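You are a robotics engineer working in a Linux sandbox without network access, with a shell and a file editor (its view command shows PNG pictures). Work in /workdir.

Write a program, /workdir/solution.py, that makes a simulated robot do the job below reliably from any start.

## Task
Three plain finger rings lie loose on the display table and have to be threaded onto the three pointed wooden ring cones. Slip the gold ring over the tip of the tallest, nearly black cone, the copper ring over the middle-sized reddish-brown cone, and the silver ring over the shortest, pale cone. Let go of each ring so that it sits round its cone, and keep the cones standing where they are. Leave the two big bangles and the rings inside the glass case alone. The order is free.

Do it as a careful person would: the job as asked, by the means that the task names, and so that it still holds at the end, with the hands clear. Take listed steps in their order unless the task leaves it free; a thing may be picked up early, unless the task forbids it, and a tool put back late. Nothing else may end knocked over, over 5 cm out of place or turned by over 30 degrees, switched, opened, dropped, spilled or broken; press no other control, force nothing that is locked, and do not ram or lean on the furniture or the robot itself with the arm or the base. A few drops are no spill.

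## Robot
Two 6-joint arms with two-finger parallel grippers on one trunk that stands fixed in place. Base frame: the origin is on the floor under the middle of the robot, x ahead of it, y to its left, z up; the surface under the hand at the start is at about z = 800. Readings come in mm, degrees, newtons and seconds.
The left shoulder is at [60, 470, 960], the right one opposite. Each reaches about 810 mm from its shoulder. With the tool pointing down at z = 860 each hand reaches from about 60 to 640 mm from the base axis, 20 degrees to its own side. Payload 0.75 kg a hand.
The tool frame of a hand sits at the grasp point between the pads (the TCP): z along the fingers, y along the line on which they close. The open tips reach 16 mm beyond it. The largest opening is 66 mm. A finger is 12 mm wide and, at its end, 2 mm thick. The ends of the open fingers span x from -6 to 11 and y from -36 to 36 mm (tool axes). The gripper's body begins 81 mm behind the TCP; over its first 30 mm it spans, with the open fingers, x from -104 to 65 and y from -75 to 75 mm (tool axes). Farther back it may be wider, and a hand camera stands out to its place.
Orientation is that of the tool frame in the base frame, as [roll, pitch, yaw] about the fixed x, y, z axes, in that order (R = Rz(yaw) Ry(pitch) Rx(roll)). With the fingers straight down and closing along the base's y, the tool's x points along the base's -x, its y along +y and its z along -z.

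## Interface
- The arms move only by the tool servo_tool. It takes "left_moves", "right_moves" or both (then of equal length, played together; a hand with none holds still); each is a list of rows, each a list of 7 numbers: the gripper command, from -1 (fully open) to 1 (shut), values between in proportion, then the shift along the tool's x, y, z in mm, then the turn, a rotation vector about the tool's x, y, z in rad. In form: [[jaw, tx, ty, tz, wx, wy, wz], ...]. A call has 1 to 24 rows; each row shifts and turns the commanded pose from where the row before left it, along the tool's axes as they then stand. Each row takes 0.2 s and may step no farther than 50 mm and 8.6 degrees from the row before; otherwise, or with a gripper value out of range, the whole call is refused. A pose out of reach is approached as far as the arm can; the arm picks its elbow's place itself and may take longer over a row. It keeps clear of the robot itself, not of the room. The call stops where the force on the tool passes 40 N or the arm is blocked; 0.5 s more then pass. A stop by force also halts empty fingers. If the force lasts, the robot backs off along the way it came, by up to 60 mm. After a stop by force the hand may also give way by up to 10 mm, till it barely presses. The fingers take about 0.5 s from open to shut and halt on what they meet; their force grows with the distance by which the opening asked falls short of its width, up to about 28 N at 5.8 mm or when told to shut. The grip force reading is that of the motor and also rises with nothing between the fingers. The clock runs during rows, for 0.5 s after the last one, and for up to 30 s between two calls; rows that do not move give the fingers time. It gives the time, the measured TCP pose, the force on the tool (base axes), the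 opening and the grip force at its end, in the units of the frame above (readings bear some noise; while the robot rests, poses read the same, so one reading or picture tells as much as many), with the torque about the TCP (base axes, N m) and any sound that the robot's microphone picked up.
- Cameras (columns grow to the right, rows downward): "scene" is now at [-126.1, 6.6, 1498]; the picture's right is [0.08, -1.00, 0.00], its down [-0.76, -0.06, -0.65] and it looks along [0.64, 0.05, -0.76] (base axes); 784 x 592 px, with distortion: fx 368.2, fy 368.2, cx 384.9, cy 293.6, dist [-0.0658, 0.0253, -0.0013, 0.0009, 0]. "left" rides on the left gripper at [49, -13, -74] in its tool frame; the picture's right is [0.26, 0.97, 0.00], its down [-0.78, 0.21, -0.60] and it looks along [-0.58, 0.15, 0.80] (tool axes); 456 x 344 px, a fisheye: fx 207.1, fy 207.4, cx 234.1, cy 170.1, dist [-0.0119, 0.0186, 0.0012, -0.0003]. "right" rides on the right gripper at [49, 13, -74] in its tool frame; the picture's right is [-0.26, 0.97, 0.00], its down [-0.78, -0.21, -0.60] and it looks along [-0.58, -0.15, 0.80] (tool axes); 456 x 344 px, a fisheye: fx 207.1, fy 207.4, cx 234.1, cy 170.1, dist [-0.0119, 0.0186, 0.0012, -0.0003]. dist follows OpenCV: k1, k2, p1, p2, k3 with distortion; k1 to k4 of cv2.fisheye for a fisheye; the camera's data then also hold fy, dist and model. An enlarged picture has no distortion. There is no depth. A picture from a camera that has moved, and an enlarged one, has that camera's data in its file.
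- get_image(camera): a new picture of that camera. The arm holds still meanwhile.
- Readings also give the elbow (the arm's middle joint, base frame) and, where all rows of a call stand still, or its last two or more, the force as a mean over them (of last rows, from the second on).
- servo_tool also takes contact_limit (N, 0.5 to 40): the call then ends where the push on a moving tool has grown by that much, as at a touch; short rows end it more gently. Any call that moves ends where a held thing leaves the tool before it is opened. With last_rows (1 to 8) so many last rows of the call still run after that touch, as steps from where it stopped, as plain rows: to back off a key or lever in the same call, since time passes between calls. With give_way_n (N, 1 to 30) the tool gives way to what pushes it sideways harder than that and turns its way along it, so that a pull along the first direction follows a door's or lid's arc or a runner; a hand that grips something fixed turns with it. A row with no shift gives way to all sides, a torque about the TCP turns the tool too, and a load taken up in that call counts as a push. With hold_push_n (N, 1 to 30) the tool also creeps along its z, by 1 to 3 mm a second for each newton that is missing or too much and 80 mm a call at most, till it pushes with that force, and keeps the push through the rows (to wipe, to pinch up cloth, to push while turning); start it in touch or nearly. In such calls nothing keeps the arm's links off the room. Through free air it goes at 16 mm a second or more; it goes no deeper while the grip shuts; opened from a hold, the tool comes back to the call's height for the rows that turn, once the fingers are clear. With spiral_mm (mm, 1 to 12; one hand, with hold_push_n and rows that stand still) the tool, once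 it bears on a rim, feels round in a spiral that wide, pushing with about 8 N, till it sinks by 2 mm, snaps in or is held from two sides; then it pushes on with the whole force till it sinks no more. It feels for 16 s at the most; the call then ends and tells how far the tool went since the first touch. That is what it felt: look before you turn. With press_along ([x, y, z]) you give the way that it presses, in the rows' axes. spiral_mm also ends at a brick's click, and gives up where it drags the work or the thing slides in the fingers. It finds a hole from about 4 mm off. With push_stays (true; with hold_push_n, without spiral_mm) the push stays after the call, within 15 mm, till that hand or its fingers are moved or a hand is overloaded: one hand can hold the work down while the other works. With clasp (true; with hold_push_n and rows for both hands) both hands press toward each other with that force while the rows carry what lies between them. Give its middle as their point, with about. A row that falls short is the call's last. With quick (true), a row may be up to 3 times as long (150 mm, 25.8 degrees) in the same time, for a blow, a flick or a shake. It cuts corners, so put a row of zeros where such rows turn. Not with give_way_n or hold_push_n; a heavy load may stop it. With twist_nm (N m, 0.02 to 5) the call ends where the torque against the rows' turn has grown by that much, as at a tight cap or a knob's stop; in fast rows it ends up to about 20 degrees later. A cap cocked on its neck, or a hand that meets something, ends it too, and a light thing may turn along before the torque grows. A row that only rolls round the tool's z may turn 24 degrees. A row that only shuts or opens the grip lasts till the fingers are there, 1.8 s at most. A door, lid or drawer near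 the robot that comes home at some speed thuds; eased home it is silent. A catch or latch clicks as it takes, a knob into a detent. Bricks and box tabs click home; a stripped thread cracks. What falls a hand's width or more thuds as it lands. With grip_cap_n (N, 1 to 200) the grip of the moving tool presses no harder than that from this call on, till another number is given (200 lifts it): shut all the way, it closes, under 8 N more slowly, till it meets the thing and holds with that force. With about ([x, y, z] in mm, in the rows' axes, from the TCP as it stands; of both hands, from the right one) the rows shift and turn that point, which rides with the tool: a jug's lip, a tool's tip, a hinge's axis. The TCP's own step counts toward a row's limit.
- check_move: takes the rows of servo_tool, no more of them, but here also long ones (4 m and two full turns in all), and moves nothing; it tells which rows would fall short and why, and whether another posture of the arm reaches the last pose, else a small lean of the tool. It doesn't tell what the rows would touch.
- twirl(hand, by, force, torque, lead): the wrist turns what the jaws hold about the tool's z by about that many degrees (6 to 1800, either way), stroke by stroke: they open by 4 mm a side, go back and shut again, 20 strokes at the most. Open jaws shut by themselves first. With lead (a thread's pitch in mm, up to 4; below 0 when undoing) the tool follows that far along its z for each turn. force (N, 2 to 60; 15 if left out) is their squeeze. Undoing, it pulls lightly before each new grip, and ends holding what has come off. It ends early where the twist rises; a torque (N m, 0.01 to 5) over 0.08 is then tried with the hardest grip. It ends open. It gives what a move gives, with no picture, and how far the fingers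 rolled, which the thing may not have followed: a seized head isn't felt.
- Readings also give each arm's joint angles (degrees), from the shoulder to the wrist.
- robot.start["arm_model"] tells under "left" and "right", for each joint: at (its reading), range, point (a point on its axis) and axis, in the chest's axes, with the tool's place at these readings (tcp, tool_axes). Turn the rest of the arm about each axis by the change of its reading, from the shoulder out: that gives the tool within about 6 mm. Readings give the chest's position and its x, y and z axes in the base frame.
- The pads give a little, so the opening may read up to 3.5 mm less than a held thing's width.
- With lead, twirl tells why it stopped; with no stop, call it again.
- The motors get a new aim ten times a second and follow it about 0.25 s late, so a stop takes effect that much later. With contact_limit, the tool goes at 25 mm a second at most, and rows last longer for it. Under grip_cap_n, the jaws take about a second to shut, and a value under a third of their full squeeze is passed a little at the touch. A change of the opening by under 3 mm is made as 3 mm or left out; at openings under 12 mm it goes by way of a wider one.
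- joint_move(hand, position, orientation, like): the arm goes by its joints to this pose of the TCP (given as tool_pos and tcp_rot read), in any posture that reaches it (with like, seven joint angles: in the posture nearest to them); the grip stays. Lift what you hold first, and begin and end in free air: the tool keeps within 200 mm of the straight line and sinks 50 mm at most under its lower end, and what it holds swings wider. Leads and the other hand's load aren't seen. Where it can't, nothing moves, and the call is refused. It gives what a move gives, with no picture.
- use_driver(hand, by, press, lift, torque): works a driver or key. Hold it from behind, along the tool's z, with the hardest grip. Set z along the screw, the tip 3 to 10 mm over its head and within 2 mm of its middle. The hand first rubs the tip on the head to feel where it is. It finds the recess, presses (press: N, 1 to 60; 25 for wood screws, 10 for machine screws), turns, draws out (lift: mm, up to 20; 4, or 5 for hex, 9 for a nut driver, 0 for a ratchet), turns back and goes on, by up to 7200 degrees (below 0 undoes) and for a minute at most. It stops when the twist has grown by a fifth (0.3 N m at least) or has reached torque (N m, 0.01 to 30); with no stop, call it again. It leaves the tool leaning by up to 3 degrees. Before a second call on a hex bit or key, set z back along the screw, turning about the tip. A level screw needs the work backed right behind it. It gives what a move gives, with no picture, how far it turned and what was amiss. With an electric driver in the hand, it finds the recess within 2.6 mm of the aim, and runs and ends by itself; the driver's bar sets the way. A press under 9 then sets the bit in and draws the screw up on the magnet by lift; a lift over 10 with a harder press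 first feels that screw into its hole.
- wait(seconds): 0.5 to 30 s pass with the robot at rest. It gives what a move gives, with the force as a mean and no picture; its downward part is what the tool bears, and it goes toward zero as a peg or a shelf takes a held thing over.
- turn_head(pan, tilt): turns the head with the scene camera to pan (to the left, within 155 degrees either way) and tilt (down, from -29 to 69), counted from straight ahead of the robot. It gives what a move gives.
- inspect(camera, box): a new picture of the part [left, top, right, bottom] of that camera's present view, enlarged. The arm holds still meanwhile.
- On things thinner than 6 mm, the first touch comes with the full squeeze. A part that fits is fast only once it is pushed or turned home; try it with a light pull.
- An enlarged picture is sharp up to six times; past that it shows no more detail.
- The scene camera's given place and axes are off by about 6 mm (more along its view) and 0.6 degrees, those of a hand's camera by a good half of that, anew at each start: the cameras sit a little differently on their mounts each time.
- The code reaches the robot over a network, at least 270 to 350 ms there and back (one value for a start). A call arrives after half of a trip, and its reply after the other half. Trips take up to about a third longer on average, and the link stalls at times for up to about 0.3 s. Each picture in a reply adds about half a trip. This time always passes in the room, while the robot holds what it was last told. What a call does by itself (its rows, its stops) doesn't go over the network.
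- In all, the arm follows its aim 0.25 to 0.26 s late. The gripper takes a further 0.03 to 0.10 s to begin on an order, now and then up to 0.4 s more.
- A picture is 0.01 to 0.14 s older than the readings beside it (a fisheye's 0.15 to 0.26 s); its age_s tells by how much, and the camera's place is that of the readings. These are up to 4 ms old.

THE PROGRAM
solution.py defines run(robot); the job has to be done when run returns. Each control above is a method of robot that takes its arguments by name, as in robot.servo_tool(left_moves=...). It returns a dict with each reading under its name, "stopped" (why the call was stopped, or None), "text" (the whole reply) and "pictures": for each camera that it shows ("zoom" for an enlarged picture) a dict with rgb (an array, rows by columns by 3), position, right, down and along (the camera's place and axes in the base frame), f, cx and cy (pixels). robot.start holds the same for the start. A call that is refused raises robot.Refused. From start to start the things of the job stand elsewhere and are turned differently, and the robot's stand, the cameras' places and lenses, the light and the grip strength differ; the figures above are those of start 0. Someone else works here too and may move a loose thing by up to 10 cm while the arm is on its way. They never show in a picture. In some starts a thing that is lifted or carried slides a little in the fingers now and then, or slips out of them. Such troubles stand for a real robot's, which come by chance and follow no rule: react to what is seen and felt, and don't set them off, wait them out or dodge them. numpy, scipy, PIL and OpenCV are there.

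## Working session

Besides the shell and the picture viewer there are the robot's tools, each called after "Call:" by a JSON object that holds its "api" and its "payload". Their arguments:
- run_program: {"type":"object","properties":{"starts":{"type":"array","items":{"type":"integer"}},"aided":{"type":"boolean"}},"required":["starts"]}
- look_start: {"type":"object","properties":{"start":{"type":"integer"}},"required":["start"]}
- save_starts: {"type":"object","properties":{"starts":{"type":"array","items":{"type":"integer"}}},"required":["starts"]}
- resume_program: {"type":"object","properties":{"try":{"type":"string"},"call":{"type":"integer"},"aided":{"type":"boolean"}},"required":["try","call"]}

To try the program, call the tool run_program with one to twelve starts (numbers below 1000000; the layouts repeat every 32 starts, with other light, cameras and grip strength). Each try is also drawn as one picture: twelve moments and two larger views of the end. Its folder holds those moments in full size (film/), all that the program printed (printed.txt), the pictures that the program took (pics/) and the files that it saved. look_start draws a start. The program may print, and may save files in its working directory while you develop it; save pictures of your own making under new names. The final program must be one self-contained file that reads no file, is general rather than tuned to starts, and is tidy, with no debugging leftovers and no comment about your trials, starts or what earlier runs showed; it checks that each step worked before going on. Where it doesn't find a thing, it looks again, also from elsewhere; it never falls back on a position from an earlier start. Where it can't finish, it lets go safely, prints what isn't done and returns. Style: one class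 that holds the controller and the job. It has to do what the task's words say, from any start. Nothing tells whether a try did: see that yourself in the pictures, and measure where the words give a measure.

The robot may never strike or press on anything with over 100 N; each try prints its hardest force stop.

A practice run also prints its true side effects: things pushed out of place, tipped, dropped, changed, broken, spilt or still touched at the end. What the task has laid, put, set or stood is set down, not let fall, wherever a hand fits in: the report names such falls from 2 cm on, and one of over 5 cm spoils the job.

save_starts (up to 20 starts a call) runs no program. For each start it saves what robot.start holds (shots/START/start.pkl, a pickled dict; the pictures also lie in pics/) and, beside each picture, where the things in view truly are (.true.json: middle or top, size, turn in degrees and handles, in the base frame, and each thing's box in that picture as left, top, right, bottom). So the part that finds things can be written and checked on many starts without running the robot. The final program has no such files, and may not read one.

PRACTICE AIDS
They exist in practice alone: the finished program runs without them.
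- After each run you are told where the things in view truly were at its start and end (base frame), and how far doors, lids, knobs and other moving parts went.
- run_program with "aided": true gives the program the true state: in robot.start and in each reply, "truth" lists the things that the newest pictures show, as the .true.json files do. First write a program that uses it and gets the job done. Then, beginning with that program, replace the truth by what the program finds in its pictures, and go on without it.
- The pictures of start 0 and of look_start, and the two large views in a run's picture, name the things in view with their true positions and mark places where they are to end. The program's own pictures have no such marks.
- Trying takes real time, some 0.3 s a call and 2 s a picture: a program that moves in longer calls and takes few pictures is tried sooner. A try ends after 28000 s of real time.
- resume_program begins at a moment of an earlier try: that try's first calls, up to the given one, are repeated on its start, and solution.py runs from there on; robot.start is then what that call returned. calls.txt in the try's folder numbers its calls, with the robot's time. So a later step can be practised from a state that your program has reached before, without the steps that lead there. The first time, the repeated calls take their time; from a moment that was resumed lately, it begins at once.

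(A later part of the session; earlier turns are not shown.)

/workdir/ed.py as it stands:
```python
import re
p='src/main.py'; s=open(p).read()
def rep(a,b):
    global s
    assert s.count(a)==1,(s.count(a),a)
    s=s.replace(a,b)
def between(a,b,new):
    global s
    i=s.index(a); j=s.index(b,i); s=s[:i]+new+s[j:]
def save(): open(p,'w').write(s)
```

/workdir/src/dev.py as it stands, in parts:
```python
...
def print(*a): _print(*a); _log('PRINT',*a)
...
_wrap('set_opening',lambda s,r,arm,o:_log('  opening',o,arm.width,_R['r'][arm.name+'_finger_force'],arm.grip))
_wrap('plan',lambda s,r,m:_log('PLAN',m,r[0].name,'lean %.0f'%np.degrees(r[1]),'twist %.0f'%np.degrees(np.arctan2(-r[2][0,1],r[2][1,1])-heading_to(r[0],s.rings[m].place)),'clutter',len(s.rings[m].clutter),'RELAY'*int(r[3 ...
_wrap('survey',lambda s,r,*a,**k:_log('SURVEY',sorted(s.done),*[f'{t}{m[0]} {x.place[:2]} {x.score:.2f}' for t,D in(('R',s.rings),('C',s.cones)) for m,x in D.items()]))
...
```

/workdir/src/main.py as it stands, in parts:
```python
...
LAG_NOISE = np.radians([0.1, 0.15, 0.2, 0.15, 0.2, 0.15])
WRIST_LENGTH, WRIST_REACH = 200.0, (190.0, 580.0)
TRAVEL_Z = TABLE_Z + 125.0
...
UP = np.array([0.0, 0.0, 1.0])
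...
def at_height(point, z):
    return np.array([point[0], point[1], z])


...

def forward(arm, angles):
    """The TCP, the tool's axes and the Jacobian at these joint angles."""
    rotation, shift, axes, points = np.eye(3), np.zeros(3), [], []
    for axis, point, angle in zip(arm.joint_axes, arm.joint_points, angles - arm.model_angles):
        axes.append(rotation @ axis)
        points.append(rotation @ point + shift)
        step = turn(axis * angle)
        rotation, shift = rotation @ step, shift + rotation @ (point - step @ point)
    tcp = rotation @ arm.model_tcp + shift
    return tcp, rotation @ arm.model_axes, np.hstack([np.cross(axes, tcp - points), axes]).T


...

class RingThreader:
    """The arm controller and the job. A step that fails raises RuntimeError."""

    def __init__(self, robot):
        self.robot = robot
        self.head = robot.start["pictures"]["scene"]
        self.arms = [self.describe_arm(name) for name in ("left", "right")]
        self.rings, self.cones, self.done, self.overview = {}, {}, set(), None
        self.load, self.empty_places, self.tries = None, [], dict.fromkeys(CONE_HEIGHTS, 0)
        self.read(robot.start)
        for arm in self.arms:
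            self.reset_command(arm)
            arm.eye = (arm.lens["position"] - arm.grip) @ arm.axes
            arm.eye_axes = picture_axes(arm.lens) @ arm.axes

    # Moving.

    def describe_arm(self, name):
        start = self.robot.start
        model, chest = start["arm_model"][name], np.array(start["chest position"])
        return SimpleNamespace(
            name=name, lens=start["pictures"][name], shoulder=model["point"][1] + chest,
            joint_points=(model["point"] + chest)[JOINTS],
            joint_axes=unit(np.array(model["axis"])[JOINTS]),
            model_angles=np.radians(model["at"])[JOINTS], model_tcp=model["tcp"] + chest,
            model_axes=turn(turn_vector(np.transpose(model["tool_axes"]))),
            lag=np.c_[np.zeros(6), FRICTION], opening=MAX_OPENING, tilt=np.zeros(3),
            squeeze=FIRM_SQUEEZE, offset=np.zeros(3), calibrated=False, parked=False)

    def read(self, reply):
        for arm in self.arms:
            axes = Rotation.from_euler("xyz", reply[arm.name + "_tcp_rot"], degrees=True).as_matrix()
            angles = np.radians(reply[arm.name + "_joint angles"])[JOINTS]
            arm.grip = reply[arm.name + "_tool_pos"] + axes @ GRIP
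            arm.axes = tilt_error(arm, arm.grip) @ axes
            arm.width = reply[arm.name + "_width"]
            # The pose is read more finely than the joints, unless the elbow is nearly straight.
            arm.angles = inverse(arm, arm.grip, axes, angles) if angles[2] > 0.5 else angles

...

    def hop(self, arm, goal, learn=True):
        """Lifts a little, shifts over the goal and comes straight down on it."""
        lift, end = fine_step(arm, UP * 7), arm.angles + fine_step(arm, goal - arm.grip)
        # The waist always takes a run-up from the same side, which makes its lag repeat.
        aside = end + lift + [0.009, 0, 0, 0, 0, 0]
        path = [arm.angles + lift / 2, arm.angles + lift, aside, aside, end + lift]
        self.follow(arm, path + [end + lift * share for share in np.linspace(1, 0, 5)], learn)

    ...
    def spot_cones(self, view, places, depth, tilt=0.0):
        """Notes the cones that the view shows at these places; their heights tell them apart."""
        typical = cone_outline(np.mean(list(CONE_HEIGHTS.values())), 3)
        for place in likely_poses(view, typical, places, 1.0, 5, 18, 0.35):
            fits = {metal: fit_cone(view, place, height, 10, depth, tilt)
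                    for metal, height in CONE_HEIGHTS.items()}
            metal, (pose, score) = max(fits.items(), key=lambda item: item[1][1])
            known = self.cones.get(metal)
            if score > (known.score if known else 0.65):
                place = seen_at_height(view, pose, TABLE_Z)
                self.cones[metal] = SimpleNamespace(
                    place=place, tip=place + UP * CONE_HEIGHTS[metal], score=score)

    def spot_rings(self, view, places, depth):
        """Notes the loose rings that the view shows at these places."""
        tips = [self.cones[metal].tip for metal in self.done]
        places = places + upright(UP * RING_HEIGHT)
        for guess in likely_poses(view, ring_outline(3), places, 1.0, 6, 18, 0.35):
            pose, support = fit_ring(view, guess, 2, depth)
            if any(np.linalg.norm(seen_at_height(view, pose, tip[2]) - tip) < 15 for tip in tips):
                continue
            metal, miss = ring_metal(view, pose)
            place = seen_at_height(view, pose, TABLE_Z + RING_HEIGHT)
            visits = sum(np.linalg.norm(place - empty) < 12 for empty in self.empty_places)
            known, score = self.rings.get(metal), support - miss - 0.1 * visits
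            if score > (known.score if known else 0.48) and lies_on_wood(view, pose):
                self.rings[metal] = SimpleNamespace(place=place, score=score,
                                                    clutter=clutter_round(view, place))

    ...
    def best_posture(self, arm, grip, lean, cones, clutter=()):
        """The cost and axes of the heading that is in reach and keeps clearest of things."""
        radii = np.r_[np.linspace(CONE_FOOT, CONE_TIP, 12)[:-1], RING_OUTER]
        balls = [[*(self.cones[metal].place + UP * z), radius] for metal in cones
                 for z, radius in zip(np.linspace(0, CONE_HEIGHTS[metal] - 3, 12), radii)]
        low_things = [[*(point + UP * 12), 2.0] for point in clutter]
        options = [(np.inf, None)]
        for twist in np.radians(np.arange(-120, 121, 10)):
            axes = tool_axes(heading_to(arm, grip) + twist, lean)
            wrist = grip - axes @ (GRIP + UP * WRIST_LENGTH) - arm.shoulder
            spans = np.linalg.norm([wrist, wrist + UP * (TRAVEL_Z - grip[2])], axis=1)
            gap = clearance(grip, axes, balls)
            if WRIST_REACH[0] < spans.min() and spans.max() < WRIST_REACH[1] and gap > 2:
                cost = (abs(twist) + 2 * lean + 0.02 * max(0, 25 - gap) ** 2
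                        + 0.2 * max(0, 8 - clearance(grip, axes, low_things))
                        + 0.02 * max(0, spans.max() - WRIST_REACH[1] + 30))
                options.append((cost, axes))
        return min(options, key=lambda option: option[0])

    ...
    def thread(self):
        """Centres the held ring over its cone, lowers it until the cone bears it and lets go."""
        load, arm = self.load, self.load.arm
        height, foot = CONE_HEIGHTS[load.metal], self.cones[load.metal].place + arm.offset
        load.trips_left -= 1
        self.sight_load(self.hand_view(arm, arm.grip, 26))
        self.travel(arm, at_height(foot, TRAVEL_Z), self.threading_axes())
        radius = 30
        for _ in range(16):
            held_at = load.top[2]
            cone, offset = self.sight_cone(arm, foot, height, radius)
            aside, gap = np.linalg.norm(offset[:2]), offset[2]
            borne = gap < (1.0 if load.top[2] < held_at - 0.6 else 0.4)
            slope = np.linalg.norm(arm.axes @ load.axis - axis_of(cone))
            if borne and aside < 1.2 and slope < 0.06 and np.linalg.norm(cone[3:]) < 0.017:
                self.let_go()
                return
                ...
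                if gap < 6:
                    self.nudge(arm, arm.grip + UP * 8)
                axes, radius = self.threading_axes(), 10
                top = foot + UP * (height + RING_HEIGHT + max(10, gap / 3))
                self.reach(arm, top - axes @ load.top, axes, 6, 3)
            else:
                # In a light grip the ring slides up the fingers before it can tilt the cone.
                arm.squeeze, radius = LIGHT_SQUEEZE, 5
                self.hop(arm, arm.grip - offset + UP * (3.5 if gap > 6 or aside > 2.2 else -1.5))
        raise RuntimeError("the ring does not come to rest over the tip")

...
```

```bash
cd /workdir && cat > e5.py <<'E'
from ed import *
import ed,re,textwrap
rep("if known else 0.48)","if known else 0.54)")
rep("if known else 0.65)","if known else 0.72)")
rep("200.0, (190.0, 580.0)","200.0, (190.0, 588.0)")
rep('''                        + 0.02 * max(0, spans.max() - WRIST_REACH[1] + 30))''','''                        + 3 * np.exp((spans.max() - WRIST_REACH[1]) / 8))''')
rep('''        radius = 30
''','''        radius, drift = 30, np.zeros(3)
''')
rep('''                self.hop(arm, arm.grip - offset + UP * (3.5 if gap > 6 or aside > 2.2 else -1.5))
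''','''                goal = arm.grip - offset + UP * (3.5 if gap > 6 or aside > 2.2 else -1.5)
                self.hop(arm, goal - drift)
                drift += 0.3 * at_height(arm.grip - goal, 0)
''')
rep("def hop(self, arm, goal, learn=True):","def hop(self, arm, goal):")
rep("np.linspace(1, 0, 5)], learn)","np.linspace(1, 0, 5)])")
s=ed.s
i=s.index('def forward(');j=s.index('class RingThreader'); helpers=s[i:j]; s=s[:i]+s[j:]
helpers=textwrap.indent(helpers.replace('\n\n\n','\n\n'),'    ')
k=s.index('    # Moving.')
a=s.index('    def describe_arm');b=s.index('    def read(')
s=s[:k]+'    # Kinematics.\n\n'+s[a:b]+helpers+'    # Moving.\n\n'+s[b:]
names='forward|inverse|fine_step|heading_to|tilt_error'
s=re.sub(r'(?<!def )\b(%s)\('%names,r'self.\1(',s)
s=re.sub(r'def (inverse|fine_step|tilt_error)\(',r'def \1(self, ',s)
s=re.sub(r'    def (forward|heading_to)\(',r'    @staticmethod\n    def \1(',s)
ed.s=s
save()
E
python e5.py; sed -i 's/-heading_to(/-s.heading_to(/' src/dev.py; awk 'length>100{print FILENAME":"NR": "length}' src/main.py; sed -n '/^class RingThreader/,/def play/p' src/main.py; sed -n '/# Planning/,$p' src/main.py
```

```text
src/main.py:429: 101
class RingThreader:
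    """The arm controller and the job. A step that fails raises RuntimeError."""

    def __init__(self, robot):
        self.robot = robot
        self.head = robot.start["pictures"]["scene"]
        self.arms = [self.describe_arm(name) for name in ("left", "right")]
        self.rings, self.cones, self.done, self.overview = {}, {}, set(), None
        self.load, self.empty_places, self.tries = None, [], dict.fromkeys(CONE_HEIGHTS, 0)
        self.read(robot.start)
        for arm in self.arms:
            self.reset_command(arm)
            arm.eye = (arm.lens["position"] - arm.grip) @ arm.axes
            arm.eye_axes = picture_axes(arm.lens) @ arm.axes

    # Kinematics.

    def describe_arm(self, name):
        start = self.robot.start
        model, chest = start["arm_model"][name], np.array(start["chest position"])
        return SimpleNamespace(
            name=name, lens=start["pictures"][name], shoulder=model["point"][1] + chest,
            joint_points=(model["point"] + chest)[JOINTS],
            joint_axes=unit(np.array(model["axis"])[JOINTS]),
            model_angles=np.radians(model["at"])[JOINTS], model_tcp=model["tcp"] + chest,
            model_axes=turn(turn_vector(np.transpose(model["tool_axes"]))),
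            lag=np.c_[np.zeros(6), FRICTION], opening=MAX_OPENING, tilt=np.zeros(3),
            squeeze=FIRM_SQUEEZE, offset=np.zeros(3), calibrated=False, parked=False)

    @staticmethod
    def forward(arm, angles):
        """The TCP, the tool's axes and the Jacobian at these joint angles."""
        rotation, shift, axes, points = np.eye(3), np.zeros(3), [], []
        for axis, point, angle in zip(arm.joint_axes, arm.joint_points, angles - arm.model_angles):
            axes.append(rotation @ axis)
            points.append(rotation @ point + shift)
            step = turn(axis * angle)
            rotation, shift = rotation @ step, shift + rotation @ (point - step @ point)
        tcp = rotation @ arm.model_tcp + shift
        return tcp, rotation @ arm.model_axes, np.hstack([np.cross(axes, tcp - points), axes]).T

    def inverse(self, arm, grip, axes, angles):
        """The joint angles near the given ones that bring the fingertips to this pose."""
        for _ in range(30):
            tcp, now, jacobian = self.forward(arm, angles)
            error = np.r_[grip - axes @ GRIP - tcp, turn_vector(axes @ now.T)]
            if np.abs(error).max() < 1e-5:
                return angles
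            step = np.linalg.solve(jacobian, error)
            angles = angles + step / max(1.0, np.abs(step).max() / 0.2)
        raise RuntimeError(f"the {arm.name} arm cannot reach {np.round(grip)}")

    def fine_step(self, arm, shift, least=0.0):
        """Joint steps for a small shift that leave the shoulder, which sticks the most, at rest."""
        jacobian, free, step = self.forward(arm, arm.angles)[2], [0, 2, 4], np.zeros(6)
        levers = (jacobian[:3] + np.cross(jacobian[3:].T, arm.axes @ GRIP).T)[:, free]
        turns = np.linalg.solve(levers, shift)
        step[free] = turns * (np.abs(turns) * np.linalg.norm(levers, axis=0) > least)
        return step

    @staticmethod
    def heading_to(arm, point):
        return np.arctan2(point[1] - arm.shoulder[1], point[0] - arm.shoulder[0])

    def tilt_error(self, arm, grip):
        """Turns the hand's axes as read into its true ones. It swings round with the arm."""
        return turn(turn(UP * self.heading_to(arm, grip)) @ arm.tilt)

    # Moving.

    def read(self, reply):
        for arm in self.arms:
            axes = Rotation.from_euler("xyz", reply[arm.name + "_tcp_rot"], degrees=True).as_matrix()
            angles = np.radians(reply[arm.name + "_joint angles"])[JOINTS]
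            arm.grip = reply[arm.name + "_tool_pos"] + axes @ GRIP
            arm.axes = self.tilt_error(arm, arm.grip) @ axes
            arm.width = reply[arm.name + "_width"]
            # The pose is read more finely than the joints, unless the elbow is nearly straight.
            arm.angles = self.inverse(arm, arm.grip, axes, angles) if angles[2] > 0.5 else angles

    def reset_command(self, arm):
        """Takes the command to be where the arm stands; the next move shows the true sag."""
        arm.command = arm.angles
        arm.lag_doubt = np.array([np.diag(drift ** 2) for drift in LAG_DRIFT * [3, 1]])

    def play(self, arm, commands):
    # Planning.

    def best_posture(self, arm, grip, lean, cones, clutter=()):
        """The cost and axes of the heading that is in reach and keeps clearest of things."""
        radii = np.r_[np.linspace(CONE_FOOT, CONE_TIP, 12)[:-1], RING_OUTER]
        balls = [[*(self.cones[metal].place + UP * z), radius] for metal in cones
                 for z, radius in zip(np.linspace(0, CONE_HEIGHTS[metal] - 3, 12), radii)]
        low_things = [[*(point + UP * 12), 2.0] for point in clutter]
        options = [(np.inf, None)]
        for twist in np.radians(np.arange(-120, 121, 10)):
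            axes = tool_axes(self.heading_to(arm, grip) + twist, lean)
            wrist = grip - axes @ (GRIP + UP * WRIST_LENGTH) - arm.shoulder
            spans = np.linalg.norm([wrist, wrist + UP * (TRAVEL_Z - grip[2])], axis=1)
            gap = clearance(grip, axes, balls)
            if WRIST_REACH[0] < spans.min() and spans.max() < WRIST_REACH[1] and gap > 2:
                cost = (abs(twist) + 2 * lean + 0.02 * max(0, 25 - gap) ** 2
                        + 0.2 * max(0, 8 - clearance(grip, axes, low_things))
                        + 3 * np.exp((spans.max() - WRIST_REACH[1]) / 8))
                options.append((cost, axes))
        return min(options, key=lambda option: option[0])

    def posture_at_cone(self, arm, metal, lean):
        """A strong lean costs extra here: the hand camera then sees the tip too flatly."""
        cost, axes = self.best_posture(arm, self.cones[metal].tip, lean, set(self.cones) - {metal})
        return cost + 10 * max(0, lean - 0.35), axes

    def plan(self, metal):
        """Picks an arm, and one lean for both ends of the trip so that the ring stays level.

        It also tells whether the ring had better be laid down on the way and taken anew.
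        """
        ring, options = self.rings[metal], []
        holds = [(arm, lean) for arm in self.arms for lean in np.radians(np.arange(0, 41, 5))]
        direct = [self.posture_at_cone(arm, metal, lean)[0] for arm, lean in holds]
        relayed = min(direct) + 2 + self.tries[metal]
        for (arm, lean), onward in zip(holds, direct):
            cost, axes = self.best_posture(arm, ring.place - UP * RING_HEIGHT / 2, lean,
                                           self.cones, ring.clutter)
            options.append((cost + min(onward, relayed), arm, lean, axes, relayed < onward))
        cost, *choice = min(options, key=lambda option: option[0])
        if np.isinf(cost):
            raise RuntimeError("neither hand gets at the ring or at its cone")
        return choice

    # The job.

    def sight_ring(self, arm, place, radius):
        """The pose of the ring that lies near this place, by the hand camera, and the view."""
        near = arm.grip[2] - place[2] < 40
        view = self.hand_view(arm, place, radius + 18)
        pose, support = fit_ring(view, upright(place), radius, min(radius, HAND_DOUBT), 0.1 * near)
        if support < 0.55:
            raise RuntimeError("the ring is not where it was seen")
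        return pose, view

    def pick(self, metal):
        """Comes down on the ring in stages, measuring it anew at each, and lifts it."""
        arm, lean, axes, relay = self.plan(metal)
        seen = self.rings[metal].place
        place = seen + arm.offset
        arm.opening, arm.squeeze = WORK_OPENING, FIRM_SQUEEZE
        self.travel(arm, at_height(place, TRAVEL_Z), axes)
        self.empty_places.append(seen)
        for radius, height in ((40, 60), (16, 22)):
            if not arm.calibrated:
                self.calibrate_camera(arm)
            place = self.sight_ring(arm, place, radius)[0][:3]
            self.reach(arm, place + UP * height, axes, 10, 4)
        pose, view = self.sight_ring(arm, place, 10)
        if ring_metal(view, pose)[0] != metal or not arm.calibrated:
            raise RuntimeError("the hand camera does not confirm the ring between the fingers")
        self.empty_places.pop()
        place = self.level_by(arm, pose)
        arm.offset = place - seen
        self.straddle(arm, place, lean, axes)
        self.set_opening(arm, 0)
        if abs(arm.width - 2 * RING_OUTER) > 3:
            self.set_opening(arm, WORK_OPENING)
            raise RuntimeError("the fingers missed the ring")
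        self.load = SimpleNamespace(
            arm=arm, metal=metal, source=seen, lean=lean, trips_left=0 if relay else MAX_TRIPS,
            top=UP @ arm.axes * RING_HEIGHT / 2, axis=UP @ arm.axes)
        self.rise(arm)

    def straddle(self, arm, place, lean, axes):
        """Sets the open fingertips lightly on the table, one on either side of the ring."""
        across, along = axes[:, 1], np.cross(UP, axes[:, 1])
        # A leaning fingertip reaches the table with one corner, so the ring goes nearer to that.
        shift = along * 4 * min(lean / 0.5, 1) + at_height(axes @ UP * RING_HEIGHT / 2, 0)
        drop = -(axes @ (FINGER_CORNERS[2] - GRIP))[2]
        to_stance = UP * (drop - RING_HEIGHT) - shift
        for _ in range(5):
            self.reach(arm, place + to_stance + UP * 10, axes, 4, 1.5)
            place = self.sight_ring(arm, place, 5)[0][:3]
            self.glide(arm, place + to_stance - UP, axes, 2, learn=False)
            for pushes in range(4):
                place = self.sight_ring(arm, place, 5)[0][:3]
                miss = arm.grip - place - to_stance
                if abs(miss @ along) > 2 or abs(miss @ across) > 4:
                    break
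                if miss[2] < 1.2 + 0.6 * pushes:
                    return
                self.nudge(arm, arm.grip - UP * (miss[2] + 1), learn=False)
        raise RuntimeError("the fingertips did not come down beside the ring")

    def sight_load(self, view):
        """The pose of the ring in the fingers, sought more widely if it has slid."""
        load, arm = self.load, self.load.arm
        top, axis = arm.grip + arm.axes @ load.top, arm.axes @ load.axis
        pose, support = fit_ring(view, np.r_[top, axis[:2] / axis[2]], 2, 3, 0.05)
        if support < 0.8:
            along = np.cross(UP, arm.axes[:, 1])[:2]
            fits = [fit_ring(view, np.r_[top, along * slope], 8, 8, 0.1)
                    for slope in np.tan(np.radians(np.arange(-36, 37, 9)))]
            pose, support = best_fit([(pose, support), *fits])
        if support < 0.55:
            raise RuntimeError("the ring does not sit properly in the fingers")
        load.top, load.axis = (pose[:3] - arm.grip) @ arm.axes, axis_of(pose) @ arm.axes
        load.lean = np.arctan2(-load.axis[0], -load.axis[2])
        return pose

    def sight_cone(self, arm, foot, height, radius):
        """The cone's pose, and where the held ring's underside is, counted from the cone's tip."""
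        view = self.hand_view(arm, [foot, arm.grip], radius + 17)
        ring = self.sight_load(view)
        cone, support = fit_cone(view, upright(foot), height, radius, min(radius, 10), 0.045)
        if support < 0.58:
            raise RuntimeError("the cone is not where it was seen")
        cone = fit_facets(view, cone, height, ring)
        offset = ring[:3] - axis_of(ring) * RING_HEIGHT - cone[:3] - axis_of(cone) * height
        # A ring that seems lower than the cone lets it sink is nearer to the camera than it seems.
        sight = ring[:3] - view.origin
        return cone, offset + sight * np.clip(-0.3 - offset[2], 0, 1.5) / sight[2]

    def threading_axes(self):
        """The hand's axes that hold the ring level over its cone, however it has slid."""
        load = self.load
        axes = self.posture_at_cone(load.arm, load.metal, load.lean)[1]
        if axes is None:
            load.trips_left = 0
            raise RuntimeError("the hand does not get at the cone with this hold")
        return turn(np.cross(axes @ load.axis, UP)) @ axes

    def thread(self):
        """Centres the held ring over its cone, lowers it until the cone bears it and lets go."""
        load, arm = self.load, self.load.arm
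        height, foot = CONE_HEIGHTS[load.metal], self.cones[load.metal].place + arm.offset
        load.trips_left -= 1
        self.sight_load(self.hand_view(arm, arm.grip, 26))
        self.travel(arm, at_height(foot, TRAVEL_Z), self.threading_axes())
        radius, drift = 30, np.zeros(3)
        for _ in range(16):
            held_at = load.top[2]
            cone, offset = self.sight_cone(arm, foot, height, radius)
            aside, gap = np.linalg.norm(offset[:2]), offset[2]
            borne = gap < (1.0 if load.top[2] < held_at - 0.6 else 0.4)
            slope = np.linalg.norm(arm.axes @ load.axis - axis_of(cone))
            if borne and aside < 1.2 and slope < 0.06 and np.linalg.norm(cone[3:]) < 0.017:
                self.let_go()
                return
            if gap > 2:
                foot = self.level_by(arm, cone)
            if aside > 6 or gap > 16 or slope >= 0.06:
                if gap < 6:
                    self.nudge(arm, arm.grip + UP * 8)
                axes, radius = self.threading_axes(), 10
                top = foot + UP * (height + RING_HEIGHT + max(10, gap / 3))
                self.reach(arm, top - axes @ load.top, axes, 6, 3)
            else:
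                # In a light grip the ring slides up the fingers before it can tilt the cone.
                arm.squeeze, radius = LIGHT_SQUEEZE, 5
                goal = arm.grip - offset + UP * (3.5 if gap > 6 or aside > 2.2 else -1.5)
                self.hop(arm, goal - drift)
                drift += 0.3 * at_height(arm.grip - goal, 0)
        raise RuntimeError("the ring does not come to rest over the tip")

    def free_spot(self):
        """A bare spot for the held ring, if need be its old place, and the hand's axes there."""
        load = self.load
        spots = [HANDOVER + shift for shift in sorted(grid(120, 15)[:, :3], key=np.linalg.norm)]
        bare = [spot for spot in spots if not len(clutter_round(self.overview, spot))
                and all(np.linalg.norm(spot - thing.place) > 70
                        for thing in (*self.cones.values(), *self.rings.values()))]
        for spot in [*bare, load.source]:
            axes = self.best_posture(load.arm, spot, np.clip(load.lean, 0, 0.7), self.cones)[1]
            if axes is not None:
                return spot, axes
        raise RuntimeError("there is no free spot for the ring")

    def put_down(self):
        """Lowers the held ring until the table stops the hand, and lets go."""
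        load, arm = self.load, self.load.arm
        spot, axes = self.free_spot()
        goal = spot + arm.offset - axes @ load.top
        self.travel(arm, at_height(goal, TRAVEL_Z), axes)
        self.reach(arm, goal + UP * 14, axes, 10, 3)
        heights = [np.inf, np.inf, arm.grip[2]]
        while heights[-3] - heights[-1] > 2.5 and heights[-1] > goal[2] - 20:
            self.nudge(arm, arm.grip - UP * 3.5, learn=False)
            heights.append(arm.grip[2])
        self.let_go()

    def let_go(self):
        arm, self.load = self.load.arm, None
        self.set_opening(arm, WORK_OPENING)
        self.rise(arm)

    def advance(self, metal):
        """Takes this ring as far toward its cone as it can go in one trip."""
        self.tries[metal] += 1
        if not self.load:
            self.pick(metal)
        if self.load.trips_left and metal in self.cones:
            self.thread()
        else:
            self.put_down()

    def attempt(self, step, *arguments):
        """Runs a step and tells whether it worked."""
        try:
            step(*arguments)
            return True
        except (RuntimeError, ValueError, self.robot.Refused) as trouble:
            print(f"Trouble: {trouble}.")
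            return False

    def run(self):
        self.robot.turn_head(pan=0, tilt=55)
        self.head = self.robot.get_image(camera="scene")["pictures"]["scene"]
        fruitless = 0
        while fruitless < MAX_SEARCHES and not self.finished():
            if self.attempt(self.survey) and self.next_metal():
                self.attempt(self.advance, self.next_metal())
            else:
                fruitless += 1
        if self.load:
            self.attempt(self.put_down)
        self.attempt(self.park)
        for metal in CONE_HEIGHTS:
            print(f"Done: the {metal} ring is on its cone." if metal in self.done
                  else f"Not done: the {metal} ring is not on its cone.")


def run(robot):
    RingThreader(robot).run()
```

```bash
cd /workdir && cat > e6.py <<'E'
from ed import *
rep('''            axes = Rotation.from_euler("xyz", reply[arm.name + "_tcp_rot"], degrees=True).as_matrix()
''','''            axes = Rotation.from_euler("xyz", np.radians(reply[arm.name + "_tcp_rot"])).as_matrix()
''')
save()
E
python e6.py; cat src/main.py src/dev.py > solution.py && python -c "import solution"; cat > mv.py <<'E'
import glob,re,sys,numpy as np
for f in sorted(glob.glob(f'runs/{sys.argv[1]}*/log.txt')):
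    last={}
    for l in open(f):
        if l.startswith('SURVEY'):
            for k,x,y in re.findall(r'([RC]\w) \[\s*(\S+)\s+([-\d.]+)\s*\]',l):
                p=np.array([float(x),float(y)])
                if k in last and np.linalg.norm(p-last[k])>9: print(f[14:-8],k,round(np.linalg.norm(p-last[k])),end='; ')
                last[k]=p
E
python mv.py '01[89]'
```

```text
10 Rc 62; 10 Rs 702; 11 Rg 87; 6 Rs 99; 7 Rc 58; 13 Rc 73; 13 Rs 528; 14 Rc 51; 19 Rs 68; 19 Rg 34; 21 Rc 79; 23 Rs 389; 27 Rg 16; 28 Rs 51; 28 Rg 72; 50 Rc 150; 
```

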